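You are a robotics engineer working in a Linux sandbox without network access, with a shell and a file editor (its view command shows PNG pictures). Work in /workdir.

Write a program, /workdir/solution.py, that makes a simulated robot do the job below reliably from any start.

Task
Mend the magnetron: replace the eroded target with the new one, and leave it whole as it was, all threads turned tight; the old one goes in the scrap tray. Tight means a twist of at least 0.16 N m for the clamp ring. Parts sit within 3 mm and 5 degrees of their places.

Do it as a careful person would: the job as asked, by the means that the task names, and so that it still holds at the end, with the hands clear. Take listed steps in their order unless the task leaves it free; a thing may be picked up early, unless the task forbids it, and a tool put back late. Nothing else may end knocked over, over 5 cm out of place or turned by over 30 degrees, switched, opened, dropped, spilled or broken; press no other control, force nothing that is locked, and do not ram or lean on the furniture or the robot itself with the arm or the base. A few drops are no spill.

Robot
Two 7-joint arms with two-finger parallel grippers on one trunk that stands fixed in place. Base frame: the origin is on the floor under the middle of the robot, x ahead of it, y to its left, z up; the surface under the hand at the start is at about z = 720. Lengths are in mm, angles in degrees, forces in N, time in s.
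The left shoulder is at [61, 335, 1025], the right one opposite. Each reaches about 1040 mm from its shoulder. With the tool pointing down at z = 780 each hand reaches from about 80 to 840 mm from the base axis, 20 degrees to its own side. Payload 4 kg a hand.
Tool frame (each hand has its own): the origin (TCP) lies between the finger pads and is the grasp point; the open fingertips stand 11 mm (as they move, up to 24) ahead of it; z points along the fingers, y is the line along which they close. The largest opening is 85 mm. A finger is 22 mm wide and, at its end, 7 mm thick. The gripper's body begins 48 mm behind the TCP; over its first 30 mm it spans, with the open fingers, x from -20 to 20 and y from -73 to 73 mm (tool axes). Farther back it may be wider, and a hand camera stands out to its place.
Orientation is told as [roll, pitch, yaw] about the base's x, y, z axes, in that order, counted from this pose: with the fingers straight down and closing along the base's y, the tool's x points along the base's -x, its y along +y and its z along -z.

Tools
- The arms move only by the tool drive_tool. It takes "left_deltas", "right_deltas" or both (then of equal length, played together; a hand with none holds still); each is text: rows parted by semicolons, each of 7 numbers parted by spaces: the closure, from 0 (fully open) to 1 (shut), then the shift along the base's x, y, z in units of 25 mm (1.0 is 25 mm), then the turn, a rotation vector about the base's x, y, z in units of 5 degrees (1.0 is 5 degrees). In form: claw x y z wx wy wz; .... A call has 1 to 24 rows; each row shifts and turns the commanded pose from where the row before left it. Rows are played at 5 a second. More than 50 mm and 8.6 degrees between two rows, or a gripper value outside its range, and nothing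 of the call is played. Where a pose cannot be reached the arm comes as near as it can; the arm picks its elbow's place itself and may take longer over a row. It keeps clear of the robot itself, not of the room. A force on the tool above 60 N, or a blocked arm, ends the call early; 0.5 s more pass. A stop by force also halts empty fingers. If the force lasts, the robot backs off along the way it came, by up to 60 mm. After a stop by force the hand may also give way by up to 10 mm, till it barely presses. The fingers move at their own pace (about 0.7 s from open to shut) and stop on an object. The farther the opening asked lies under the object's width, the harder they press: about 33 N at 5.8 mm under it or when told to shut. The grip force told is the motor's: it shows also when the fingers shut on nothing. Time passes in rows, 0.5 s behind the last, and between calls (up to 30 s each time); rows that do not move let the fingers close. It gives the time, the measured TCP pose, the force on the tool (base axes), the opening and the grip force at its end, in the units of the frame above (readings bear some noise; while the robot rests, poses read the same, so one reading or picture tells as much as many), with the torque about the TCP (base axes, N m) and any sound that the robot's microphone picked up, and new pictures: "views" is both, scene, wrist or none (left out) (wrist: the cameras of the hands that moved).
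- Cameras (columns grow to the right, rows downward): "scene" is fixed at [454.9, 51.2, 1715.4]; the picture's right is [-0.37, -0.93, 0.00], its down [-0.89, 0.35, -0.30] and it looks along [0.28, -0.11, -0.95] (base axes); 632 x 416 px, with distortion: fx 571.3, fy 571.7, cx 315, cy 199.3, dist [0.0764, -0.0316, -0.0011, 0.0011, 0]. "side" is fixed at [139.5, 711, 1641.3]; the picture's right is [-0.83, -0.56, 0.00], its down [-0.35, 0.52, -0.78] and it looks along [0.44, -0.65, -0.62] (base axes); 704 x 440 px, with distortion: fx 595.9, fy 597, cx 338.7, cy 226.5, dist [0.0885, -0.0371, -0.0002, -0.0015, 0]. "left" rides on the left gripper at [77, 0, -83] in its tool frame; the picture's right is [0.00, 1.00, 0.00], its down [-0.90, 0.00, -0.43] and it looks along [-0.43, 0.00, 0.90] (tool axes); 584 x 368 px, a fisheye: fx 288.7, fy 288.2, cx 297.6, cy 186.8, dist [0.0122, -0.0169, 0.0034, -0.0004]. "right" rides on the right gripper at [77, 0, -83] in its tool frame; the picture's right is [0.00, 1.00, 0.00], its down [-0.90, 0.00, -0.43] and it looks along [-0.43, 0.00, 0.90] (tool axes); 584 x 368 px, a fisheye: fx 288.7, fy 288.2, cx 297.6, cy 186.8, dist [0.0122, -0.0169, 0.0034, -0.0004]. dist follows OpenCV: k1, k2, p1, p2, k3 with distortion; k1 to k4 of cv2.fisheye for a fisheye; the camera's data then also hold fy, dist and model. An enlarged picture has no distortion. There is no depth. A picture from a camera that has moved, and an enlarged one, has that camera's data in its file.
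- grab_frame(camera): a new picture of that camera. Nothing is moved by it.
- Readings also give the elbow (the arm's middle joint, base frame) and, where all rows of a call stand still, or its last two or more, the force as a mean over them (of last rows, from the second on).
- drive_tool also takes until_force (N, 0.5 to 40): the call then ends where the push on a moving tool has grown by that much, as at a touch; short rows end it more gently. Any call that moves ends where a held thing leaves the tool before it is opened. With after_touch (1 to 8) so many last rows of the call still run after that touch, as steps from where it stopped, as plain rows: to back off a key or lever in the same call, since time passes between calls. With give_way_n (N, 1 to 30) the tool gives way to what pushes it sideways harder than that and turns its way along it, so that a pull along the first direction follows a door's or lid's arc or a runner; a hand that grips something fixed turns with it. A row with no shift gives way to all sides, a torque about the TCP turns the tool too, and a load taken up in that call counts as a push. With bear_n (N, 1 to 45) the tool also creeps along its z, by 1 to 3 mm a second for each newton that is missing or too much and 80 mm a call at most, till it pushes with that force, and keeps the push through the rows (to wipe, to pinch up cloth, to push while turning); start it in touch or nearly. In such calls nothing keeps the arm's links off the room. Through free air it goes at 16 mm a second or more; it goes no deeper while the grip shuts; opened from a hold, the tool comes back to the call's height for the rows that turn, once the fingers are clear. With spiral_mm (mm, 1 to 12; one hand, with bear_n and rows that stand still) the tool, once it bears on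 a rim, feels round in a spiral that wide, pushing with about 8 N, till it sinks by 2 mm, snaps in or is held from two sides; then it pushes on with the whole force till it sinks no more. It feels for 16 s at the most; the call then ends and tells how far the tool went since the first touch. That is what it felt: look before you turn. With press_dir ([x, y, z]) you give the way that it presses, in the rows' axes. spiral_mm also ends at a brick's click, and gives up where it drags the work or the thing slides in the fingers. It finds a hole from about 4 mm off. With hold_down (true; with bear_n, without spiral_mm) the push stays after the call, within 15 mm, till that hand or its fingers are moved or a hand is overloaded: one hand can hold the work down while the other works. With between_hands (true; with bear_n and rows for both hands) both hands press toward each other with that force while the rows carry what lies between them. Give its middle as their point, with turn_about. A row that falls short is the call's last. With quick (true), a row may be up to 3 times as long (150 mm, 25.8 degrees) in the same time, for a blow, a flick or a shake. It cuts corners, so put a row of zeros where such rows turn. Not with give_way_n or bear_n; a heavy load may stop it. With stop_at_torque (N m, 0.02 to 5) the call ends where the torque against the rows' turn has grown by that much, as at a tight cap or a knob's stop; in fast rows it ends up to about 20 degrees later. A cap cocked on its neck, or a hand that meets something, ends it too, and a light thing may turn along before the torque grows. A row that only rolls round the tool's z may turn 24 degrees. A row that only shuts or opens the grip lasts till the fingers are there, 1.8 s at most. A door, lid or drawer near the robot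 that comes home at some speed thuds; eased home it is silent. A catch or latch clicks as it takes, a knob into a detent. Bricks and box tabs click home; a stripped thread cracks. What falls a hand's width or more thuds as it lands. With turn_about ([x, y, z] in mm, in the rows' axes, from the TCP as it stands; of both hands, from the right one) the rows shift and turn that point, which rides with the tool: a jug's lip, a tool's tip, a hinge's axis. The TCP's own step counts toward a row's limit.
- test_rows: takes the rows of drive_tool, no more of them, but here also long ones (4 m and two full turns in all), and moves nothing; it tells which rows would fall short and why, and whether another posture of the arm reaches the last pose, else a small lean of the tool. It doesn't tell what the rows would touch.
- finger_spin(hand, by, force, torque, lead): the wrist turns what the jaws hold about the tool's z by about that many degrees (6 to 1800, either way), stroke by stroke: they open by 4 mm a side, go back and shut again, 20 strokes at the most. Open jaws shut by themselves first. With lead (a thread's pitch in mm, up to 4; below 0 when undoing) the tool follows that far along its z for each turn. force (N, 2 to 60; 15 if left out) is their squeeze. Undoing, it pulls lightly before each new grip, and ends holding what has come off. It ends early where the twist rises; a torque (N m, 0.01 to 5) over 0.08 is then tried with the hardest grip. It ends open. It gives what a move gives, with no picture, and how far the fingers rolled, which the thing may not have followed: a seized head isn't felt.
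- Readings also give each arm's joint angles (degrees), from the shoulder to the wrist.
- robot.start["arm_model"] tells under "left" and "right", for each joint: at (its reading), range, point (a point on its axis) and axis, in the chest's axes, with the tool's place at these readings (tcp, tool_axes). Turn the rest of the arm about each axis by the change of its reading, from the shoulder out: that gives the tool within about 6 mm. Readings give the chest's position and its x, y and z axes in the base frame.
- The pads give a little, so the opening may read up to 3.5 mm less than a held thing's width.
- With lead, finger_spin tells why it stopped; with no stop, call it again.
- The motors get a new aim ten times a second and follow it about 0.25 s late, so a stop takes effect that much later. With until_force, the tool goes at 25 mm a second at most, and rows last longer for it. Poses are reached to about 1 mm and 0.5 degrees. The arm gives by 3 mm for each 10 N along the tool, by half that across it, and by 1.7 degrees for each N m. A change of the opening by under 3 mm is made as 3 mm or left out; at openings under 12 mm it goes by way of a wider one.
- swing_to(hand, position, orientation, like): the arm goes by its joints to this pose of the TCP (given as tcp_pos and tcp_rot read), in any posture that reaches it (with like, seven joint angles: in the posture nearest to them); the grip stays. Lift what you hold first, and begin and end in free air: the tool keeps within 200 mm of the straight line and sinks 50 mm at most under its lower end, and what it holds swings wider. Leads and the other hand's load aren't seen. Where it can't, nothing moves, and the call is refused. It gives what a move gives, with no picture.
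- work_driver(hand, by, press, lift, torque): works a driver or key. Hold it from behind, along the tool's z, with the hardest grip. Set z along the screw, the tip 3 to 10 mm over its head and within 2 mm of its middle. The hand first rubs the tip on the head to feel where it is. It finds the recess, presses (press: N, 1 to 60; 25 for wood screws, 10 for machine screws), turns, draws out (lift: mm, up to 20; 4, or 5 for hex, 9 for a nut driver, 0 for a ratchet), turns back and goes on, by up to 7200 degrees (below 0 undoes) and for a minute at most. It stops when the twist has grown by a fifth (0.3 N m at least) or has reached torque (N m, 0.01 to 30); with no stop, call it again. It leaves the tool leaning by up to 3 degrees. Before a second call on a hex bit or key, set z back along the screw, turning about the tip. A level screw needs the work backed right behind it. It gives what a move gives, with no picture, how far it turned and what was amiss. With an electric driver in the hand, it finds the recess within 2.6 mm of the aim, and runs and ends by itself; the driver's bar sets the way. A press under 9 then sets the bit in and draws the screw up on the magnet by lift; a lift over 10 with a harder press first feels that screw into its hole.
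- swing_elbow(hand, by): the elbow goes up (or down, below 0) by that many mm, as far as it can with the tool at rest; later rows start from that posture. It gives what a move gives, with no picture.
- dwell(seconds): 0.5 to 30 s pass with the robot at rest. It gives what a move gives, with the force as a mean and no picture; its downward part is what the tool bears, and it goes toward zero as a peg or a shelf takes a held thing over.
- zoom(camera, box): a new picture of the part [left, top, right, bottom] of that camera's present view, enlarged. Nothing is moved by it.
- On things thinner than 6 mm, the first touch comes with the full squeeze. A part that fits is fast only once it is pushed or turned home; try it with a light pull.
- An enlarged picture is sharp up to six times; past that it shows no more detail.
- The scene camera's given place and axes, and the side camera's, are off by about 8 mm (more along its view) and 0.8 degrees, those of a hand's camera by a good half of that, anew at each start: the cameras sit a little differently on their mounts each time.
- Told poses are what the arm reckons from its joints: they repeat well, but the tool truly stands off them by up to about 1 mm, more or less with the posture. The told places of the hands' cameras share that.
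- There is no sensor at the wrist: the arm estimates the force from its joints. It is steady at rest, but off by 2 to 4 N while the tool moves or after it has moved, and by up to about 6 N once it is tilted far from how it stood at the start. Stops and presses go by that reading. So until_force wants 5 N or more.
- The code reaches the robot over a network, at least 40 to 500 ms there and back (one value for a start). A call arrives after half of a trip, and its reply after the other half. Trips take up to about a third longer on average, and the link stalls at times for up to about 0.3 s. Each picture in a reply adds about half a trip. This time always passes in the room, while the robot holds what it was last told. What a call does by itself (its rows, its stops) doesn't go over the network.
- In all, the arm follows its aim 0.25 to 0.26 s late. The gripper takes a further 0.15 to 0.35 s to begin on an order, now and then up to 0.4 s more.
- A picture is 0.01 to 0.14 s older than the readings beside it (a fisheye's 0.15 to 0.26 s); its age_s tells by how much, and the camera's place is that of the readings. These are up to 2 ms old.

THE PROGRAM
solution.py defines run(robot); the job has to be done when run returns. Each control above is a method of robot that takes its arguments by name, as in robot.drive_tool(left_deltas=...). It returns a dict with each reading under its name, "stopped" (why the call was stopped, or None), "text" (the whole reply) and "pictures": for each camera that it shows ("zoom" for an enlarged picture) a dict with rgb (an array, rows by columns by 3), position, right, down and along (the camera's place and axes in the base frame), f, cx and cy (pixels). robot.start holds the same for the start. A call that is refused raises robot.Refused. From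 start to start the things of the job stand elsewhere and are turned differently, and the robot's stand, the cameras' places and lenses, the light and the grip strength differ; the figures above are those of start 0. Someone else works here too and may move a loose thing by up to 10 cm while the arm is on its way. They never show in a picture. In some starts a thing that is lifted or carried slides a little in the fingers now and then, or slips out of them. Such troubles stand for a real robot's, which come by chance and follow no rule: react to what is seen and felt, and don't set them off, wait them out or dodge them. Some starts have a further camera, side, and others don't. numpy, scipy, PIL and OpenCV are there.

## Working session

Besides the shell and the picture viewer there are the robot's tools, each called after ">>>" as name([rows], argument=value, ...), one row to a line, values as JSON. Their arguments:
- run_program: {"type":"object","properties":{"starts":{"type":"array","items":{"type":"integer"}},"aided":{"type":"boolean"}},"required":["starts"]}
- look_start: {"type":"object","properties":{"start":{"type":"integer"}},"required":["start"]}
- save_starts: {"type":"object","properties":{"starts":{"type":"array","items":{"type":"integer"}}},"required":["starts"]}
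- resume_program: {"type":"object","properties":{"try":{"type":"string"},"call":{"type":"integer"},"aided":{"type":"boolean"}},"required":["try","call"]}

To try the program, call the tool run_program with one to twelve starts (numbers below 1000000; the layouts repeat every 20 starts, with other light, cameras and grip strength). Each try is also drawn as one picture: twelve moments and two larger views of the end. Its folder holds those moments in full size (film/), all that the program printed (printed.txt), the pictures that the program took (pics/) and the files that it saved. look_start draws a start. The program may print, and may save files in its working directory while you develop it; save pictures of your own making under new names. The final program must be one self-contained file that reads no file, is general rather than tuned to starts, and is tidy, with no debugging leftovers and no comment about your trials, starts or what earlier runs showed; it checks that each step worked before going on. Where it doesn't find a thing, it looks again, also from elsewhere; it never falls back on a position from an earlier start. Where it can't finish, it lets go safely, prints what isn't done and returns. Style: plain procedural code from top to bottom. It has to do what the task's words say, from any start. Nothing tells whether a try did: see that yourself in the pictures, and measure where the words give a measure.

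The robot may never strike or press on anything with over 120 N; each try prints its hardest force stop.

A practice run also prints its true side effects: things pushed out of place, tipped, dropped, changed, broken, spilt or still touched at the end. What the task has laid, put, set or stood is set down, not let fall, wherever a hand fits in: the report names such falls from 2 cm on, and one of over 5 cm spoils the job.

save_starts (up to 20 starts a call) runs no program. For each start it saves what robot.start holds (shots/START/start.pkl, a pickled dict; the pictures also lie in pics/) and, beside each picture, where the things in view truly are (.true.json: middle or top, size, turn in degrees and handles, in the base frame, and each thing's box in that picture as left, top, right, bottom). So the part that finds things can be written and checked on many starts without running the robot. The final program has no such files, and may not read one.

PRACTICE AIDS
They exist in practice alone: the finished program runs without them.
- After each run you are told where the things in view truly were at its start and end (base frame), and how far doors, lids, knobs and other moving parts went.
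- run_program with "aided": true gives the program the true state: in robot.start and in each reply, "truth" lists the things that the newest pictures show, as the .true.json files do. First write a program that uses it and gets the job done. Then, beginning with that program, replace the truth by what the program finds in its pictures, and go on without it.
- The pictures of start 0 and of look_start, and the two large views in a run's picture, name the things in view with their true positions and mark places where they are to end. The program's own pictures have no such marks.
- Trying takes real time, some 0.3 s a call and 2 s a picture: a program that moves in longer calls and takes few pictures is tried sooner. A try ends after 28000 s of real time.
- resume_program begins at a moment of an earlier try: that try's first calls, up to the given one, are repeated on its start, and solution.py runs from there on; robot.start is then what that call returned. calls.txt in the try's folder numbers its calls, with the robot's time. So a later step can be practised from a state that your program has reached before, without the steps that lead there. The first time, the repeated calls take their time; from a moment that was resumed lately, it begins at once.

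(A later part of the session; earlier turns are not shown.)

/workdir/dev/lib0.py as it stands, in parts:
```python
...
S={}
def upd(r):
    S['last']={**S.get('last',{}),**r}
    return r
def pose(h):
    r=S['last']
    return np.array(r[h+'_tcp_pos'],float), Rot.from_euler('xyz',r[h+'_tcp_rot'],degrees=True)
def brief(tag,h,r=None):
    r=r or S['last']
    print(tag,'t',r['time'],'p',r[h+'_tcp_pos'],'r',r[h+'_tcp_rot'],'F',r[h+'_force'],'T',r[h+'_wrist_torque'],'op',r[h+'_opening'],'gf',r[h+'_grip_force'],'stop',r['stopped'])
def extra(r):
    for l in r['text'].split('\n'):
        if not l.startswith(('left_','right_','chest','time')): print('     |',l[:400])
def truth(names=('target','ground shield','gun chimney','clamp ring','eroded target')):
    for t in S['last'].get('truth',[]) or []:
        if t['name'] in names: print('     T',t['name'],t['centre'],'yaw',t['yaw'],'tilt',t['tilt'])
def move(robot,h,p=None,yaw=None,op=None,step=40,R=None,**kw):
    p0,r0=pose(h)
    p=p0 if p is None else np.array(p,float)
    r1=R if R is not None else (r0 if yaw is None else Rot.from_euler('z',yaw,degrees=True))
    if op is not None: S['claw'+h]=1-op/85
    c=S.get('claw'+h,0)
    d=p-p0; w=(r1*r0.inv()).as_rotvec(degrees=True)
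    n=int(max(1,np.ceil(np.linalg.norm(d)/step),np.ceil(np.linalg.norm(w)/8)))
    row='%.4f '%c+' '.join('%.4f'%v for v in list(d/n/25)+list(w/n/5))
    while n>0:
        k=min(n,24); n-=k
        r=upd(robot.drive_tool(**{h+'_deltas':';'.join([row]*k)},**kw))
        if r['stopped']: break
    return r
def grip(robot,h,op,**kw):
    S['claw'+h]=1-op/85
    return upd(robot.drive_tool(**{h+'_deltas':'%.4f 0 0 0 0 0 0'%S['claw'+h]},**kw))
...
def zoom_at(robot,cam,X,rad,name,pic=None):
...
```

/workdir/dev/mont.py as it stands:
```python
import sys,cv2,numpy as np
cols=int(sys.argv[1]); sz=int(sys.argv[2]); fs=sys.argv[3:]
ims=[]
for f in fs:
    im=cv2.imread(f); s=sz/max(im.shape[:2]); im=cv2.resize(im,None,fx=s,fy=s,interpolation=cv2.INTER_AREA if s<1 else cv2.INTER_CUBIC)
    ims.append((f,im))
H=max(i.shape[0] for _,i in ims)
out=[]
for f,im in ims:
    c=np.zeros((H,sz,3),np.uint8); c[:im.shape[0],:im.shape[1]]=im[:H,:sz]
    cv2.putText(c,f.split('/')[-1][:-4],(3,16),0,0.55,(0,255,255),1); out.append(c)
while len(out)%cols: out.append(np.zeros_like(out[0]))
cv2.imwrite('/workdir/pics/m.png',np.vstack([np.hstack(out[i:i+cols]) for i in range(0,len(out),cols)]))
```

View /workdir/pics/m.png

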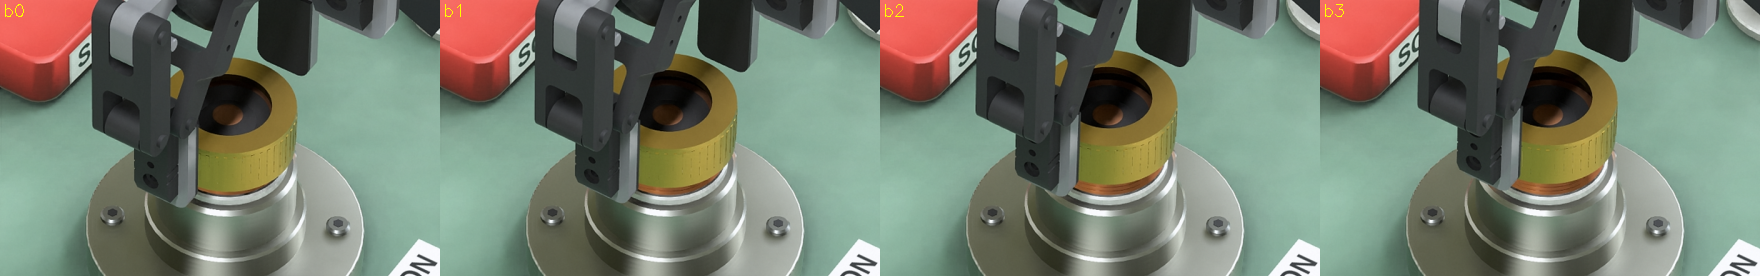

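```bash
cd /workdir; tail -4 runs/005_start0/calls.txt | cut -c1-200; head -3 runs/005_start0/calls.txt; python3 - <<'E'
s=open('dev/lib0.py').read()
a=s.index('def move('); b=s.index('def grip(')
s=s[:a]+'''def move(robot,h,p=None,yaw=None,op=None,step=40,R=None,fine=0,**kw):
    p0,r0=pose(h)
    p=p0 if p is None else np.array(p,float)
    r1=R if R is not None else (r0 if yaw is None else Rot.from_euler('z',yaw,degrees=True))
    if op is not None: S['claw'+h]=1-op/85
    c=S.get('claw'+h,0)
    d=p-p0; w=(r1*r0.inv()).as_rotvec(degrees=True)
    n=int(max(1,np.ceil(np.linalg.norm(d)/step),np.ceil(np.linalg.norm(w)/8)))
    row='%.4f '%c+' '.join('%.4f'%v for v in list(d/n/25)+list(w/n/5))
    while n>0:
        k=min(n,24); n-=k
        r=upd(robot.drive_tool(**{h+'_deltas':';'.join([row]*k)},**kw))
        if r['stopped']: break
    for i in range(fine):
        p0,r0=pose(h)
        if np.linalg.norm((p-p0)[:2])<0.35: break
        r=move(robot,h,p,R=r1,**kw)
    return r
def rows(robot,h,L,**kw):
    return upd(robot.drive_tool(**{h+'_deltas':';'.join('%.4f '%S['claw'+h]+' '.join('%.4f'%v for v in list(np.array(x[:3])/25)+list(np.array(x[3:6])/5)) for x in L)},**kw))
'''+s[b:]
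s=s.replace("('left_','right_','chest','time')","('left','right','chest','time')")
open('dev/lib0.py','w').write(s)
E
cat > dev/e3.py <<'E'
def run(robot):
    upd(robot.start); h='right'
    G=np.array([600,-40,0.]); V=dict(views='wrist')
    S['clawright']=0
    r=move(robot,h,G+[0,0,804],0,op=65,fine=2); brief('down',h)
    r=grip(robot,h,0,**V); brief('grip',h); extra(r); truth(['clamp ring'])
    r=move(robot,h,G+[0,0,809],0,step=1,until_force=8,**V); brief('lift',h); extra(r); truth(['clamp ring'])
    r=move(robot,h,G+[0,0,830],0,step=5,**V); brief('lift',h); extra(r); truth(['clamp ring'])
    zoom_at(robot,h,G+[0,0,805],50,'c0')
    r=move(robot,h,G+[90,0,830],0,step=20,**V); brief('carry',h); extra(r); truth(['clamp ring'])
    r=move(robot,h,G+[90,20,750],0,step=20); brief('carry',h)
    r=move(robot,h,G+[90,20,735],0,step=2,until_force=6,**V); brief('set',h); extra(r); truth(['clamp ring'])
    r=grip(robot,h,70); brief('open',h)
    r=move(robot,h,G+[90,20,830],0,**V); truth(['clamp ring'])
    zoom_at(robot,h,G+[90,20,730],40,'c1')
    r=move(robot,h,G+[0,0,850],0,op=55)
    zoom_at(robot,h,G+[0,0,785],40,'c2')
    zoom_at(robot,'side',G+[0,0,775],45,'c3')
    r=move(robot,h,G+[0,0,808],0,step=15,fine=2); brief('down',h)
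    r=grip(robot,h,0,**V); brief('grip',h); extra(r); truth(['eroded target'])
    zoom_at(robot,h,G+[0,0,785],40,'c4')
    r=move(robot,h,G+[0,0,815],0,step=2,**V); brief('lift',h); extra(r); truth(['eroded target'])
    r=move(robot,h,G+[0,0,830],0,step=5,**V); brief('lift',h); extra(r); truth(['eroded target'])
    r=move(robot,h,[746,-127,830],0,step=20,**V); brief('carry',h); extra(r); truth(['eroded target'])
    r=move(robot,h,[746,-127,756],0,step=20,**V); brief('carry',h); extra(r); truth(['eroded target'])
    r=move(robot,h,[746,-127,740],0,step=2,until_force=6,**V); brief('set',h); extra(r); truth(['eroded target'])
    r=grip(robot,h,52); brief('open',h)
    r=move(robot,h,[746,-127,850],0,**V); truth(['eroded target'])
    zoom_at(robot,h,[746,-127,730],80,'c5')
    r=move(robot,h,G+[0,0,850],0,op=55)
    zoom_at(robot,h,G+[0,0,780],40,'c6')
    zoom_at(robot,'side',G+[0,0,775],45,'c7')
    N=np.array([590,-210,0.])
    r=move(robot,h,N+[0,0,830],0)
    zoom_at(robot,h,N+[0,0,745],40,'c8')
    r=move(robot,h,N+[0,0,770],0,step=15,fine=2); brief('down',h)
    r=grip(robot,h,0,**V); brief('grip',h); extra(r); truth(['target'])
    r=move(robot,h,N+[0,0,830],0,step=10,**V); brief('lift',h); extra(r); truth(['target'])
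    zoom_at(robot,h,N+[0,0,810],40,'c9')
    zoom_at(robot,'side',N+[0,0,760],55,'c10')
    r=move(robot,h,G+[0,0,830],0,step=20,**V); brief('carry',h); extra(r); truth(['target'])
    r=move(robot,h,G+[0,0,814],0,step=10,fine=3,**V); brief('over',h); extra(r); truth(['target'])
    r=move(robot,h,G+[0,0,802],0,step=1,until_force=6,**V); brief('set',h); extra(r); truth(['target'])
    zoom_at(robot,h,G+[0,0,785],40,'c11')
E
cat dev/lib0.py dev/e3.py > solution.py
```

```text
69 224.0 s zoom
70 264.5 s finger_spin
71 264.9 s grab_frame
72 265.4 s zoom
1 3.3 s drive_tool
2 3.7 s grab_frame
3 4.2 s zoom
```

>>> resume_program(try="005_start0", call=70, aided=true)

```text
start 0: the program ran to its end; ended at 345 s after 60 calls; force stops 0; side effects: sg target is still touched; picture: runs/006_start0/film.png
truly, at the start (base frame, mm): target middle [590.0, -210.0, 748.0], turned -90.0 degrees; ground shield middle [600.0, -40.0, 775.0], turned -90.0 degrees; gun chimney middle [600.0, -40.0, 815.0], turned -90.0 degrees; clamp ring middle [600.0, -40.0, 784.0], turned -90.0 degrees; eroded target middle [600.0, -40.0, 786.0], turned -90.0 degrees; scrap top [746.0, -127.0, 724.0], turned -90.0 degrees; coated wafer middle [555.0, -450.0, 755.0], turned 0.0 degrees; dummy wafer middle [585.0, -450.0, 755.0], turned 0.0 degrees; baffle disc middle [615.0, -450.0, 755.0], turned 0.0 degrees; thumb nut middle [555.0, 310.0, 726.0], turned -90.0 degrees; coated wafer middle [645.0, -450.0, 755.0], turned 0.0 degrees; coated wafer middle [675.0, -450.0, 755.0], turned 0.0 degrees; thumb nut middle [555.0, 375.0, 726.0], turned -90.0 degrees
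truly, at the end (base frame, mm): target middle [601.0, -41.0, 788.0], turned -90.0 degrees; ground shield middle [486.0, 55.0, 750.0], turned 8.0 degrees; gun chimney middle [479.0, -202.0, 737.0], turned -87.0 degrees; clamp ring middle [690.0, -21.0, 730.0], turned -84.0 degrees; eroded target middle [746.0, -127.0, 728.0], turned -91.0 degrees; scrap top [747.0, -129.0, 724.0], turned -90.0 degrees; scrap tray middle [747.0, -129.0, 732.0], turned -90.0 degrees; magnetron leaflet middle [938.0, -27.0, 853.0], turned -97.0 degrees; thumb nut middle [555.0, 310.0, 726.0], turned -90.0 degrees; water cap middle [640.0, 340.0, 731.0], turned -90.0 degrees; dummy wafer middle [585.0, -450.0, 755.0], turned 0.0 degrees; baffle disc middle [615.0, -450.0, 755.0], turned 0.0 degrees; coated wafer middle [555.0, -450.0, 755.0], turned 0.0 degrees; coated wafer middle [645.0, -450.0, 755.0], turned 0.0 degrees; coated wafer middle [675.0, -450.0, 755.0], turned 0.0 degrees; thumb nut middle [555.0, 375.0, 726.0], turned -90.0 degrees
2, 0.02] op 38.2 gf 32.4 stop None
     T eroded target [599.0, -41.0, 810.0] yaw -91.0 tilt 6
carry t 305.6 p [745.8, -126.8, 829.2] r [-0.3, 0.0, 0.4] F [-2.8, 1.1, 0.2] T [-0.18, -0.61, 0.08] op 38.2 gf 32.9 stop None
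     T eroded target [746.0, -127.0, 809.0] yaw -90.0 tilt 7
carry t 307.4 p [746.7, -127.8, 756.7] r [0.1, -0.3, -0.1] F [-0.3, 0.0, 0.1] T [0.14, 0.0, 0.26] op 38.2 gf 32.1 stop None
     T eroded target [746.0, -128.0, 737.0] yaw -91.0 tilt 6
set t 309.9 p [746.9, -127.3, 749.7] r [0.1, -0.2, -0.1] F [-1.3, 1.0, 0.9] T [-0.03, 0.01, 0.33] op 38.2 gf 32.8 stop stopped in row 7 (right hand): the force on the tool changed by as much as was asked; the commanded pose now lies on the row's line, as far along as the tool got
     | stopped in row 7 (right hand): the force on the tool changed by as much as was asked; the commanded pose now lies on the row's line, as far along as the tool got
     T eroded target [747.0, -128.0, 730.0] yaw -91.0 tilt 6
open t 311.6 p [746.1, -127.0, 749.7] r [0.1, -0.2, -0.1] F [-1.1, 1.6, 0.8] T [-0.01, -0.1, 0.3] op 51.9 gf 0.0 stop None
     T eroded target [746.0, -127.0, 728.0] yaw -91.0 tilt 0
down t 325.6 p [589.7, -210.2, 769.8] r [0.1, 0.1, 0.1] F [-2.6, -0.2, -0.6] T [0.21, -0.25, 0.25] op 55.4 gf 0.0 stop None
grip t 327.8 p [589.9, -210.4, 769.3] r [0.0, 0.1, 0.2] F [-1.8, -0.5, 0.5] T [0.27, -0.18, 0.28] op 37.8 gf 32.2 stop None
     T target [590.0, -211.0, 748.0] yaw -90.0 tilt 0
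lift t 330.2 p [589.7, -209.8, 830.6] r [0.0, 0.0, 0.2] F [-0.5, -0.3, -0.8] T [0.02, -0.17, 0.05] op 37.8 gf 33.0 stop None
     T target [590.0, -211.0, 809.0] yaw -90.0 tilt 0
carry t 335.5 p [599.8, -40.2, 829.0] r [-0.1, 0.1, 0.1] F [-2.0, 0.3, -1.4] T [0.26, -0.45, 0.17] op 37.8 gf 32.9 stop None
     T target [600.0, -41.0, 808.0] yaw -90.0 tilt 0
over t 340.7 p [600.1, -40.1, 813.6] r [0.0, -0.1, 0.2] F [-0.5, 0.8, 0.0] T [0.03, 0.08, 0.31] op 37.8 gf 32.9 stop None
     T target [601.0, -41.0, 792.0] yaw -90.0 tilt 0
set t 343.8 p [600.2, -40.1, 808.8] r [-0.1, -0.1, 0.2] F [-1.6, 0.7, 1.2] T [-0.04, -0.31, 0.4] op 37.8 gf 32.9 stop stopped in row 10 (right hand): the force on the tool changed by as much as was asked; the commanded pose now lies on the row's line, as far along as the tool got
     | stopped in row 10 (right hand): the force on the tool changed by as much as was asked; the commanded pose now lies on the row's line, as far along as the tool got
     T target [601.0, -41.0, 788.0] yaw -90.0 tilt 0
```

```bash
cd /workdir; d=$(ls -d runs/* | tail -1); head -30 $d/printed.txt | cut -c1-150;  python3 dev/mont.py 4 440 $d/c{0,1,2,3,4,5,6,7,8,9,10,11}.png
```

```text
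down t 268.3 p [600.0, -40.2, 803.6] r [0.0, 0.0, -0.1] F [-1.0, 0.6, -0.2] T [0.11, -0.02, 0.29] op 65.1 gf 0.1 stop None
grip t 270.4 p [600.2, -39.3, 804.3] r [0.1, -0.1, 0.3] F [0.8, 2.6, -0.9] T [0.2, -0.16, 0.35] op 49.5 gf 32.7 stop None
     T clamp ring [600.0, -40.0, 790.0] yaw -88.0 tilt 0
lift t 272.5 p [599.4, -40.6, 808.1] r [-0.3, 0.1, -0.1] F [0.2, 1.6, 0.9] T [0.01, -0.1, 0.22] op 49.5 gf 32.6 stop None
     T clamp ring [599.0, -42.0, 793.0] yaw -88.0 tilt 0
lift t 274.6 p [599.9, -40.5, 831.0] r [0.1, 0.0, -0.2] F [-0.7, 0.4, -0.8] T [0.04, -0.06, 0.16] op 49.5 gf 32.5 stop None
     T clamp ring [600.0, -41.0, 816.0] yaw -88.0 tilt 0
carry t 277.9 p [689.8, -38.9, 829.0] r [0.0, 0.1, 0.4] F [0.2, 1.0, -1.3] T [-0.2, -0.17, 0.15] op 49.5 gf 32.4 stop None
     T clamp ring [690.0, -40.0, 814.0] yaw -88.0 tilt 0
carry t 280.1 p [690.5, -21.9, 750.5] r [0.1, -0.2, -0.2] F [-0.3, 0.5, -0.5] T [0.05, -0.04, 0.24] op 49.5 gf 32.1 stop None
set t 282.3 p [690.3, -19.9, 746.1] r [0.1, -0.2, -0.1] F [-0.9, 0.0, -0.4] T [-0.13, -0.09, 0.3] op 49.5 gf 32.0 stop stopped in row 6 (right hand): 
     | stopped in row 6 (right hand): the force on the tool changed by as much as was asked; the commanded pose now lies on the row's line, as far alo
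     T clamp ring [690.0, -21.0, 730.0] yaw -84.0 tilt 0
open t 284.1 p [689.9, -20.4, 746.0] r [0.1, -0.2, -0.1] F [-0.5, 0.0, -0.2] T [0.02, -0.03, 0.19] op 69.8 gf 0.0 stop None
     T clamp ring [690.0, -21.0, 730.0] yaw -84.0 tilt 0
down t 295.9 p [600.6, -40.8, 809.2] r [0.4, 0.0, 0.2] F [-0.9, 1.0, 0.9] T [-0.1, -0.12, 0.33] op 55.0 gf 0.1 stop None
grip t 298.1 p [599.9, -39.8, 808.6] r [0.3, 0.0, 0.2] F [-2.3, 0.3, 0.3] T [0.09, -0.45, 0.29] op 38.2 gf 32.7 stop None
     T eroded target [600.0, -41.0, 789.0] yaw -90.0 tilt 6
lift t 301.1 p [600.3, -40.6, 815.1] r [0.3, 0.0, 0.2] F [-1.7, 0.2, -0.3] T [-0.06, -0.19, 0.15] op 38.2 gf 32.8 stop None
     T eroded target [600.0, -41.0, 795.0] yaw -90.0 tilt 6
lift t 302.7 p [599.6, -40.1, 829.9] r [-0.1, 0.2, -0.3] F [0.0, 1.2, -1.2] T [-0.07, 0.02, 0.02] op 38.2 gf 32.4 stop None
     T eroded target [599.0, -41.0, 810.0] yaw -91.0 tilt 6
carry t 305.6 p [745.8, -126.8, 829.2] r [-0.3, 0.0, 0.4] F [-2.8, 1.1, 0.2] T [-0.18, -0.61, 0.08] op 38.2 gf 32.9 stop None
     T eroded target [746.0, -127.0, 809.0] yaw -90.0 tilt 7
carry t 307.4 p [746.7, -127.8, 756.7] r [0.1, -0.3, -0.1] F [-0.3, 0.0, 0.1] T [0.14, 0.0, 0.26] op 38.2 gf 32.1 stop None
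     T eroded target [746.0, -128.0, 737.0] yaw -91.0 tilt 6
set t 309.9 p [746.9, -127.3, 749.7] r [0.1, -0.2, -0.1] F [-1.3, 1.0, 0.9] T [-0.03, 0.01, 0.33] op 38.2 gf 32.8 stop stopped in row 7 (right hand): 
     | stopped in row 7 (right hand): the force on the tool changed by as much as was asked; the commanded pose now lies on the row's line, as far alo
     T eroded target [747.0, -128.0, 730.0] yaw -91.0 tilt 6
open t 311.6 p [746.1, -127.0, 749.7] r [0.1, -0.2, -0.1] F [-1.1, 1.6, 0.8] T [-0.01, -0.1, 0.3] op 51.9 gf 0.0 stop None
```

View /workdir/pics/m.png

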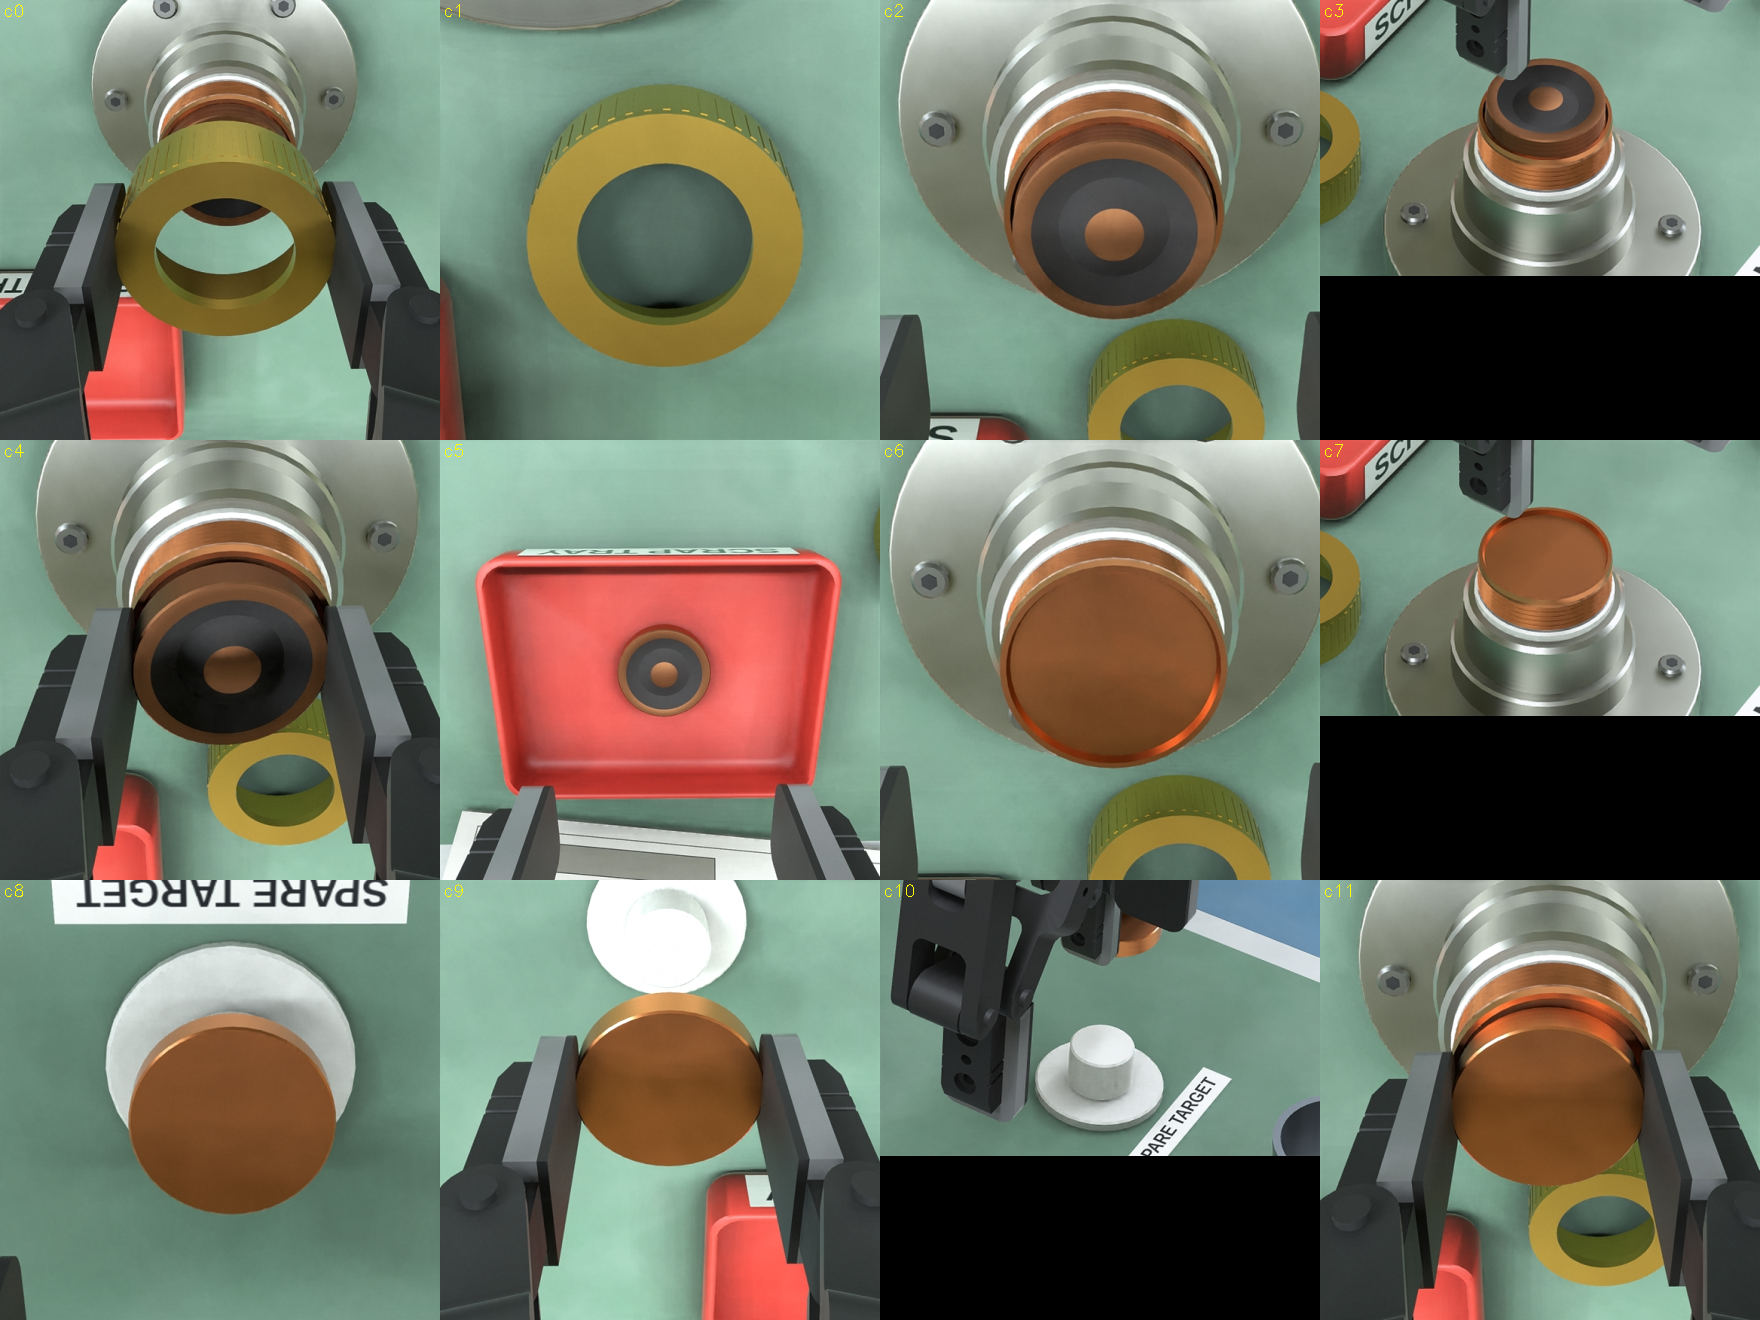

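```bash
cd /workdir; tail -3 runs/006_start0/calls.txt; python3 - <<'E'
s=open('dev/lib0.py').read()
s=s.replace("S={}\n","S={}\nimport builtins\ndef print(*a):\n    with open('log.txt','a') as f: builtins.print(*a,file=f)\n")
s=s.replace("'stop',r['stopped'])","'stop',(r['stopped'] or '')[:70])")
s=s.replace("if not l.startswith(('left','right','chest','time')): print('     |',l[:400])","if not l.startswith(('left','right','chest','time','stopped in')): print('     |',l[:400])")
open('dev/lib0.py','w').write(s)
E
cat > dev/e4.py <<'E'
def run(robot):
    upd(robot.start); h='right'
    G=np.array([599.5,-39.2,0.]); V=dict(views='wrist')
    S['clawright']=1
    r=rows(robot,h,[[0]*6]*2,bear_n=10,spiral_mm=3,**V); brief('spiral',h); extra(r); truth(['target'])
    print({k:v for k,v in r.items() if not k.startswith(('left','right','chest','text','truth','pictures'))})
    r=grip(robot,h,60,**V); brief('open',h); truth(['target'])
    r=move(robot,h,G+[0,0,850],0,**V); truth(['target'])
    zoom_at(robot,h,G+[0,0,785],40,'d0')
    P=np.array([689.5,-20.3,0.])
    r=move(robot,h,P+[0,0,830],0,op=62)
    r=move(robot,h,P+[0,0,746],0,fine=2)
    r=grip(robot,h,0,**V); brief('grip',h); truth(['clamp ring'])
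    r=move(robot,h,P+[0,0,830],0,step=15)
    r=move(robot,h,G+[0,0,830],0,step=15)
    r=move(robot,h,G+[0,0,818],0,step=15,fine=3,**V); brief('over',h); truth(['clamp ring'])
    r=move(robot,h,G+[0,0,798],0,step=1,until_force=6,**V); brief('set',h); extra(r); truth(['clamp ring'])
    r=rows(robot,h,[[0,0,0,0,0,8]]*12,bear_n=6,**V); brief('back',h); extra(r); truth(['clamp ring'])
    r=rows(robot,h,[[0,0,0,0,0,-15]]*20,bear_n=6,stop_at_torque=0.3,**V); brief('fwd',h); extra(r); truth(['clamp ring'])
    for i in range(3):
        r=upd(robot.finger_spin(hand=h,by=720,force=30,lead=2,torque=0.3)); brief('spin',h); extra(r)
        zoom_at(robot,'side',G+[0,0,780],50,'d%d'%(i+1)); truth(['clamp ring','target'])
        if r['fingers rolled']<700: break
E
cat dev/lib0.py dev/e4.py > solution.py
```

```text
128 343.8 s drive_tool
129 344.3 s grab_frame
130 344.9 s zoom
```

>>> resume_program(try="006_start0", call=128, aided=true)

```text
start 0: the program ran to its end; ended at 385 s after 21 calls; force stops 0; side effects: sg ring is still touched; picture: runs/007_start0/film.png
truly, at the start (base frame, mm): target middle [590.0, -210.0, 748.0], turned -90.0 degrees; ground shield middle [600.0, -40.0, 775.0], turned -90.0 degrees; gun chimney middle [600.0, -40.0, 815.0], turned -90.0 degrees; clamp ring middle [600.0, -40.0, 784.0], turned -90.0 degrees; eroded target middle [600.0, -40.0, 786.0], turned -90.0 degrees; scrap top [746.0, -127.0, 724.0], turned -90.0 degrees; coated wafer middle [555.0, -450.0, 755.0], turned 0.0 degrees; dummy wafer middle [585.0, -450.0, 755.0], turned 0.0 degrees; baffle disc middle [615.0, -450.0, 755.0], turned 0.0 degrees; thumb nut middle [555.0, 310.0, 726.0], turned -90.0 degrees; coated wafer middle [645.0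, -450.0, 755.0], turned 0.0 degrees; coated wafer middle [675.0, -450.0, 755.0], turned 0.0 degrees; thumb nut middle [555.0, 375.0, 726.0], turned -90.0 degrees
truly, at the end (base frame, mm): target middle [600.0, -40.0, 786.0], turned -90.0 degrees; ground shield middle [486.0, 55.0, 750.0], turned 8.0 degrees; gun chimney middle [479.0, -202.0, 737.0], turned -87.0 degrees; clamp ring middle [600.0, -40.0, 790.0], turned -104.0 degrees; eroded target middle [747.0, -128.0, 728.0], turned -90.0 degrees; scrap top [748.0, -133.0, 724.0], turned -88.0 degrees; scrap tray middle [748.0, -133.0, 732.0], turned -88.0 degrees; magnetron leaflet middle [938.0, -27.0, 853.0], turned -97.0 degrees; coated wafer middle [555.0, -450.0, 755.0], turned 0.0 degrees; dummy wafer middle [585.0, -450.0, 755.0], turned 0.0 degrees; baffle disc middle [615.0, -450.0, 755.0], turned 0.0 degrees; thumb nut middle [555.0, 310.0, 726.0], turned -90.0 degrees; coated wafer middle [645.0, -450.0, 755.0], turned 0.0 degrees; coated wafer middle [675.0, -450.0, 755.0], turned 0.0 degrees; water cap middle [640.0, 340.0, 731.0], turned -90.0 degrees; thumb nut middle [555.0, 375.0, 726.0], turned -90.0 degrees
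```

```bash
cd /workdir; d=$(ls -d runs/* | tail -1); cat $d/log.txt | cut -c1-400
```

```text
spiral t 349.4 p [598.2, -39.5, 807.4] r [0.5, -1.5, -0.2] F [-0.1, 1.6, 0.2] T [0.02, 0.15, 0.22] op 37.8 gf 32.3 stop stopped in row 2 (right hand): it sank and bears again, or is held fro
     | the right tool went since the first touch: [-1.4, -0.4, 0.2]
     T target [600.0, -40.0, 786.0] yaw -90.0 tilt 1
{'stopped': 'stopped in row 2 (right hand): it sank and bears again, or is held from two sides; the commanded pose is now the measured one', 'time': 349.4, 'the right tool went since the first touch': [-1.4, -0.4, 0.2], 'stopped in row 2 (right hand)': 'it sank and bears again, or is held from two sides; the commanded pose is now the measured one'}
open t 351.3 p [598.1, -39.5, 807.4] r [0.5, -1.5, -0.2] F [-0.6, 1.1, 0.6] T [0.0, 0.16, 0.24] op 60.8 gf 0.0 stop 
     T target [600.0, -40.0, 786.0] yaw -90.0 tilt 0
     T target [600.0, -40.0, 786.0] yaw -90.0 tilt 0
grip t 361.6 p [689.1, -19.9, 745.9] r [0.3, 0.2, 0.4] F [-1.6, 0.9, 1.0] T [0.04, -0.16, 0.33] op 49.5 gf 32.5 stop 
     T clamp ring [690.0, -21.0, 730.0] yaw -88.0 tilt 0
over t 369.9 p [599.3, -39.1, 817.4] r [0.1, 0.0, 0.3] F [-1.3, 1.3, -0.8] T [0.03, -0.19, 0.4] op 49.5 gf 32.8 stop 
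     T clamp ring [600.0, -40.0, 801.0] yaw -88.0 tilt 0
set t 374.4 p [599.3, -39.0, 806.1] r [0.1, 0.0, 0.3] F [-1.6, 1.4, 0.0] T [-0.12, -0.23, 0.42] op 49.5 gf 33.0 stop stopped in row 17 (right hand): the force on the tool changed by as mu
     T clamp ring [600.0, -40.0, 790.0] yaw -88.0 tilt 0
back t 377.3 p [565.4, -73.2, 762.1] r [4.7, 8.0, 58.7] F [-0.8, -1.6, 0.7] T [0.1, -0.07, 0.25] op 15.6 gf 2.5 stop stopped in row 9 (right hand): the held thing left the tool; the comma
     T clamp ring [600.0, -40.0, 789.0] yaw -112.0 tilt 0
fwd t 380.9 p [563.1, -72.4, 759.9] r [4.6, 7.5, 9.3] F [-2.1, 0.1, 0.3] T [0.1, -0.34, 0.2] op 0.0 gf 26.7 stop stopped in row 4 (right hand): the torque grew by the amount asked; th
     T clamp ring [600.0, -40.0, 790.0] yaw -104.0 tilt 0
spin t 383.4 p [562.9, -72.4, 759.9] r [4.6, 7.6, 9.3] F [-2.3, 0.3, 0.1] T [0.11, -0.36, 0.2] op 0.0 gf 27.4 stop the jaws are shut, and hold nothing
     | fingers rolled: 0.0
     | strokes: 0
     | stopped: the jaws are shut, and hold nothing
     T target [600.0, -40.0, 786.0] yaw -90.0 tilt 0
     T clamp ring [600.0, -40.0, 790.0] yaw -104.0 tilt 0
```

```bash
cd /workdir; tail -8 runs/007_start0/calls.txt; cat > dev/e5.py <<'E'
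def run(robot):
    upd(robot.start); h='right'
    G=np.array([599.3,-39.1,0.]); V=dict(views='wrist')
    S['clawright']=1
    r=rows(robot,h,[[0,0,-0.8,0,0,0]],**V); brief('press',h); truth(['clamp ring'])
    for k in range(5):
        for j in range(3):
            r=rows(robot,h,[[0,0,-2*10/360,0,0,-10]]*10,stop_at_torque=0.3,**V); brief('fwd',h); extra(r); truth(['clamp ring'])
            print('   J',r['right_joint angles'],r['right joints allow a turn about the tool\'s z of'] if 'right joints allow a turn about the tool\'s z of' in r else list(r))
            if r['stopped']: break
        if r['stopped']: 
            for i in range(4):
                r=rows(robot,h,[[0,0,0,0,0,-0.5]],**V); brief('more',h); extra(r); truth(['clamp ring'])
            r=grip(robot,h,62,**V); brief('open',h)
            break
        r=grip(robot,h,62); brief('open',h)
        r=rows(robot,h,[[0,0,0,0,0,20]]*15); brief('ret',h)
        r=grip(robot,h,0); brief('shut',h)
E
cat dev/lib0.py dev/e5.py > solution.py
```

```text
142 368.4 s drive_tool
143 369.9 s drive_tool
144 374.4 s drive_tool
145 377.3 s drive_tool
146 380.9 s drive_tool
147 383.4 s finger_spin
148 383.8 s grab_frame
149 384.3 s zoom
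```

>>> resume_program(try="007_start0", call=144, aided=true)

```text
start 0: the program ran to its end; ended at 449 s after 27 calls; force stops 0; side effects: none; picture: runs/008_start0/film.png
truly, at the start (base frame, mm): target middle [590.0, -210.0, 748.0], turned -90.0 degrees; ground shield middle [600.0, -40.0, 775.0], turned -90.0 degrees; gun chimney middle [600.0, -40.0, 815.0], turned -90.0 degrees; clamp ring middle [600.0, -40.0, 784.0], turned -90.0 degrees; eroded target middle [600.0, -40.0, 786.0], turned -90.0 degrees; scrap top [746.0, -127.0, 724.0], turned -90.0 degrees; coated wafer middle [555.0, -450.0, 755.0], turned 0.0 degrees; dummy wafer middle [585.0, -450.0, 755.0], turned 0.0 degrees; baffle disc middle [615.0, -450.0, 755.0], turned 0.0 degrees; thumb nut middle [555.0, 310.0, 726.0], turned -90.0 degrees; coated wafer middle [645.0, -450.0, 755.0], turned 0.0 degrees; coated wafer middle [675.0, -450.0, 755.0], turned 0.0 degrees; thumb nut middle [555.0, 375.0, 726.0], turned -90.0 degrees
truly, at the end (base frame, mm): target middle [600.0, -40.0, 786.0], turned 75.0 degrees; ground shield middle [486.0, 55.0, 750.0], turned 8.0 degrees; gun chimney middle [479.0, -202.0, 737.0], turned -87.0 degrees; clamp ring middle [690.0, -20.0, 730.0], turned -87.0 degrees; eroded target middle [747.0, -128.0, 728.0], turned -90.0 degrees; scrap top [748.0, -133.0, 724.0], turned -88.0 degrees; scrap tray middle [748.0, -133.0, 732.0], turned -88.0 degrees; magnetron leaflet middle [938.0, -27.0, 853.0], turned -97.0 degrees; thumb nut middle [555.0, 310.0, 726.0], turned -90.0 degrees; water cap middle [640.0, 340.0, 731.0], turned -90.0 degrees; dummy wafer middle [585.0, -450.0, 755.0], turned 0.0 degrees; baffle disc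 middle [615.0, -450.0, 755.0], turned 0.0 degrees; coated wafer middle [555.0, -450.0, 755.0], turned 0.0 degrees; coated wafer middle [645.0, -450.0, 755.0], turned 0.0 degrees; coated wafer middle [675.0, -450.0, 755.0], turned 0.0 degrees; thumb nut middle [555.0, 375.0, 726.0], turned -90.0 degrees
```

```bash
cd /workdir; d=$(ls -d runs/* | tail -1); cat $d/log.txt | cut -c1-200
```

```text
press t 372.8 p [599.3, -37.7, 814.4] r [0.1, -0.1, 0.2] F [-2.1, -0.1, 3.8] T [0.06, -0.24, 0.37] op 0.0 gf 23.2 stop 
     T clamp ring [690.0, -20.0, 730.0] yaw -87.0 tilt 0
fwd t 375.8 p [599.1, -37.9, 814.3] r [0.0, -0.1, -100.0] F [-1.7, 0.1, 5.7] T [0.11, -0.36, 0.29] op 0.0 gf 22.9 stop 
     T clamp ring [690.0, -20.0, 730.0] yaw -87.0 tilt 0
   J [23.5, 54.2, -10.6, 65.0, 9.9, 61.7, 45.5] [260.0, -150.0]
fwd t 378.8 p [599.2, -38.3, 814.1] r [-0.2, 0.1, 159.9] F [-1.0, 2.0, 6.5] T [-0.12, -0.06, 0.4] op 0.0 gf 22.9 stop 
     T clamp ring [690.0, -20.0, 730.0] yaw -87.0 tilt 0
   J [34.2, 53.4, 12.7, 66.2, -11.7, 61.4, -41.1] [160.0, -250.0]
fwd t 382.0 p [601.0, -39.9, 813.8] r [-0.1, 0.0, 59.7] F [0.3, 0.0, 7.2] T [-0.09, -0.19, 0.26] op 0.0 gf 23.4 stop 
     T clamp ring [690.0, -20.0, 730.0] yaw -87.0 tilt 0
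   J [44.0, 56.6, 35.1, 66.3, -31.6, 66.1, -129.1] [60.0, -350.0]
open t 384.4 p [601.4, -39.8, 813.9] r [-0.1, 0.0, 59.8] F [-1.6, 0.7, -0.1] T [-0.12, -0.39, 0.24] op 62.0 gf 0.0 stop 
ret t 389.9 p [599.2, -38.6, 810.4] r [0.2, -0.4, 0.4] F [-1.0, 0.2, 0.2] T [0.07, -0.27, 0.25] op 62.0 gf 0.0 stop 
shut t 391.4 p [599.1, -38.6, 810.3] r [-0.1, -0.4, 0.2] F [0.3, -1.4, 0.5] T [-0.07, -0.18, 0.22] op 37.4 gf 33.2 stop 
fwd t 394.6 p [600.1, -38.4, 810.4] r [0.2, -0.1, -100.0] F [1.1, 0.6, 2.4] T [-0.14, -0.18, 0.16] op 37.4 gf 32.8 stop 
     T clamp ring [690.0, -20.0, 730.0] yaw -87.0 tilt 0
   J [11.4, 60.1, -39.8, 64.5, 37.2, 67.2, 29.7] [250.0, -160.0]
fwd t 398.5 p [600.5, -39.3, 810.4] r [0.0, 0.2, 160.1] F [2.2, -0.5, 4.6] T [-0.11, -0.1, 0.22] op 37.4 gf 32.7 stop 
     T clamp ring [690.0, -20.0, 730.0] yaw -87.0 tilt 0
   J [19.7, 55.4, -18.8, 65.1, 17.7, 62.0, -59.0] [150.0, -260.0]
fwd t 402.3 p [599.5, -39.4, 809.8] r [-0.1, -0.2, 59.8] F [-0.2, -2.2, 7.3] T [-0.02, -0.13, 0.24] op 37.4 gf 32.7 stop 
     T clamp ring [690.0, -20.0, 730.0] yaw -87.0 tilt 0
   J [30.9, 53.5, 5.8, 66.2, -5.4, 60.3, -145.0] [50.0, -360.0]
open t 404.5 p [599.3, -39.4, 809.7] r [0.0, -0.2, 59.6] F [-1.5, 0.7, 1.2] T [0.0, -0.25, 0.25] op 62.0 gf 0.0 stop 
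ret t 410.2 p [598.4, -38.6, 807.4] r [0.4, 0.0, 0.1] F [-1.2, -0.2, 0.0] T [0.15, -0.38, 0.29] op 62.0 gf 0.0 stop 
shut t 411.9 p [598.8, -38.9, 807.8] r [0.3, -0.1, 0.3] F [-0.3, -0.6, 0.7] T [-0.05, -0.17, 0.29] op 37.4 gf 32.6 stop 
fwd t 414.9 p [600.2, -37.9, 808.0] r [0.5, 0.0, -100.0] F [1.5, 1.8, 2.1] T [-0.1, -0.14, 0.25] op 37.4 gf 32.7 stop 
     T clamp ring [690.0, -20.0, 730.0] yaw -87.0 tilt 0
   J [8.0, 63.6, -50.2, 64.9, 47.3, 70.6, 24.4] [250.0, -160.0]
fwd t 418.1 p [601.0, -39.5, 807.6] r [0.0, 0.2, 159.9] F [2.2, -1.1, 2.6] T [0.02, -0.23, 0.25] op 37.4 gf 33.0 stop 
     T clamp ring [690.0, -20.0, 730.0] yaw -87.0 tilt 0
   J [14.7, 57.9, -30.5, 64.9, 28.7, 64.1, -65.6] [150.0, -260.0]
fwd t 421.5 p [599.5, -39.9, 807.3] r [-0.1, -0.3, 60.0] F [-0.5, -1.5, 6.6] T [-0.12, 0.06, 0.31] op 37.4 gf 32.8 stop 
     T clamp ring [690.0, -20.0, 730.0] yaw -87.0 tilt 0
   J [24.6, 54.1, -7.6, 66.1, 7.1, 60.0, -152.6] [50.0, -360.0]
open t 423.7 p [599.2, -40.2, 807.2] r [-0.1, -0.2, 59.6] F [-0.3, 1.1, 0.7] T [-0.1, 0.11, 0.2] op 61.6 gf 0.0 stop 
ret t 429.6 p [599.9, -39.0, 804.0] r [0.2, -0.3, 0.4] F [-1.2, 0.2, -0.3] T [0.04, -0.36, 0.2] op 62.0 gf 0.1 stop 
shut t 431.8 p [600.3, -38.2, 808.9] r [0.4, -0.6, 0.1] F [-1.6, -0.3, 6.9] T [0.04, -0.46, 0.25] op 37.4 gf 32.8 stop 
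fwd t 435.1 p [600.1, -38.8, 807.4] r [0.1, -0.2, -99.5] F [0.0, 0.8, 6.7] T [-0.21, 0.04, 0.33] op 37.4 gf 32.8 stop 
     T clamp ring [690.0, -20.0, 730.0] yaw -87.0 tilt 0
   J [6.1, 66.4, -57.0, 64.3, 53.3, 74.1, 22.5] [250.0, -160.0]
fwd t 438.2 p [600.8, -38.9, 807.2] r [0.0, 0.2, 159.9] F [-0.3, -1.7, 8.5] T [0.17, -0.03, 0.1] op 37.4 gf 33.1 stop 
     T clamp ring [690.0, -20.0, 730.0] yaw -87.0 tilt 0
   J [11.9, 59.9, -38.1, 64.6, 35.8, 66.3, -69.5] [150.0, -260.0]
fwd t 441.7 p [600.0, -38.8, 807.2] r [-0.1, -0.2, 84.3] F [-1.7, 0.4, 0.9] T [0.0, -0.09, 0.27] op 37.4 gf 32.8 stop stopped in row 9 (right hand): the torque grew by the amount asked; th
     T clamp ring [690.0, -20.0, 730.0] yaw -87.0 tilt 0
   J [18.0, 56.1, -22.3, 65.4, 20.8, 61.9, -136.7] [80.0, -330.0]
more t 442.9 p [600.3, -39.0, 807.2] r [-0.1, -0.2, 83.8] F [-1.2, 0.8, 0.0] T [-0.14, -0.04, 0.27] op 37.4 gf 32.4 stop 
     T clamp ring [690.0, -20.0, 730.0] yaw -87.0 tilt 0
more t 444.2 p [600.3, -38.9, 807.2] r [-0.1, -0.2, 83.3] F [-0.8, 1.1, -0.1] T [-0.15, -0.01, 0.27] op 37.4 gf 32.5 stop 
     T clamp ring [690.0, -20.0, 730.0] yaw -87.0 tilt 0
more t 445.5 p [600.2, -38.9, 807.2] r [-0.1, -0.2, 82.8] F [-0.9, 0.8, -0.2] T [-0.07, -0.09, 0.27] op 37.4 gf 32.8 stop 
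     T clamp ring [690.0, -20.0, 730.0] yaw -87.0 tilt 0
more t 446.7 p [600.2, -38.8, 807.2] r [-0.1, -0.2, 82.3] F [-0.4, 0.8, -0.2] T [-0.08, -0.08, 0.41] op 37.4 gf 32.6 stop 
     T clamp ring [690.0, -20.0, 730.0] yaw -87.0 tilt 0
open t 448.6 p [600.2, -38.8, 807.2] r [-0.1, -0.2, 82.3] F [-0.4, 0.8, 0.0] T [-0.08, -0.07, 0.41] op 61.6 gf 0.0 stop 
```

```bash
cd /workdir; python3 -c "
import pickle,numpy as np
for s in range(0,20,3):
    d=pickle.load(open(f'shots/{s}/start.pkl','rb'))
    p=d['pictures']['left']
    print(s,d['left_joint angles'],d['right_joint angles'],p['f'],p['cx'],p['cy'],p['dist'],d['pictures']['right']['f'])
"
cat > dev/e6.py <<'E'
def run(robot):
    upd(robot.start); h='right'
    S['clawright']=0
    p0,_=pose(h); P=np.array([600,-40,900.])
    d=P-p0
    rows(robot,h,[list(d/12)+[0,0,0]]*12)
    for name,kw,st,n in (('plain',{},10,2),('plain1',{},1,10),('until',dict(until_force=10),2,5),('untilfast',dict(until_force=10),10,2),('giveway',dict(give_way_n=20),2,5)):
        E=[]
        for i in range(5):
            rows(robot,h,[[0,0,st*n,0,0,0]]); t=S['last']['time']
            r=rows(robot,h,[[0,0,-st,0,0,0]]*n,**kw)
            E.append(list(pose(h)[0]-P)+r['right_tcp_rot']+r['right_force']+[r['time']-t])
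        print(name); print(np.round(E,1))
    r=robot.test_rows(right_deltas='0 2 4 0 0 0 0;0 0 1 0 0 0 0;0 0 1 0 0 0 0;0 0 1 0 0 0 0'); print(r)
    r=robot.test_rows(right_deltas='0 0 0 0 0 0 6;0 0 0 0 0 0 6;0 0 0 0 0 0 6;0 0 0 0 0 0 6'); print(r)
    r=robot.test_rows(right_deltas='0 0 0 1 0 0 0'); print(r)
    r=robot.swing_to(hand='right',position=[550,-100,900],orientation=[0,30,-90]); print(r['text'])
E
cat dev/lib0.py dev/e6.py > solution.py
```

```text
0 [14.2, 21.6, -24.5, 78.2, 8.8, 82.1, 141.6] [-44.8, 30.0, -81.4, 83.6, 29.8, 91.1, 145.4] 288.7 297.6 186.8 [ 0.0122 -0.0169  0.0034 -0.0004] 288.7
3 [-14.5, 18.9, -52.5, 84.7, 14.9, 83.8, 141.8] [-40.6, 30.2, -78.1, 82.5, 29.5, 90.5, 144.6] 288.7 297.6 186.8 [ 0.0122 -0.0169  0.0034 -0.0004] 288.7
6 [-46.3, 39.4, -92.7, 88.5, 39.4, 92.8, 135.1] [13.9, 20.6, -24.8, 73.2, 8.5, 87.9, 142.4] 288.7 297.6 186.8 [ 0.0122 -0.0169  0.0034 -0.0004] 288.7
9 [-10.8, 8.2, -32.7, 89.4, 4.5, 83.7, 157.9] [0.4, 21.5, -40.3, 82.5, 13.9, 81.0, 139.1] 288.7 297.6 186.8 [ 0.0122 -0.0169  0.0034 -0.0004] 288.7
12 [6.6, 17.2, -27.4, 80.5, 7.8, 84.3, 146.2] [-23.8, 18.0, -61.2, 84.5, 15.7, 86.7, 142.9] 288.7 297.6 186.8 [ 0.0122 -0.0169  0.0034 -0.0004] 288.7
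15 [-6.7, 19.4, -26.4, 80.3, 8.6, 82.3, 160.4] [-3.4, 16.0, -37.7, 79.6, 9.7, 87.7, 146.4] 288.7 297.6 186.8 [ 0.0122 -0.0169  0.0034 -0.0004] 288.7
18 [-3.1, 14.2, -33.7, 84.6, 7.9, 83.7, 149.3] [-26.3, 17.8, -63.0, 86.1, 15.9, 85.7, 143.2] 288.7 297.6 186.8 [ 0.0122 -0.0169  0.0034 -0.0004] 288.7
```

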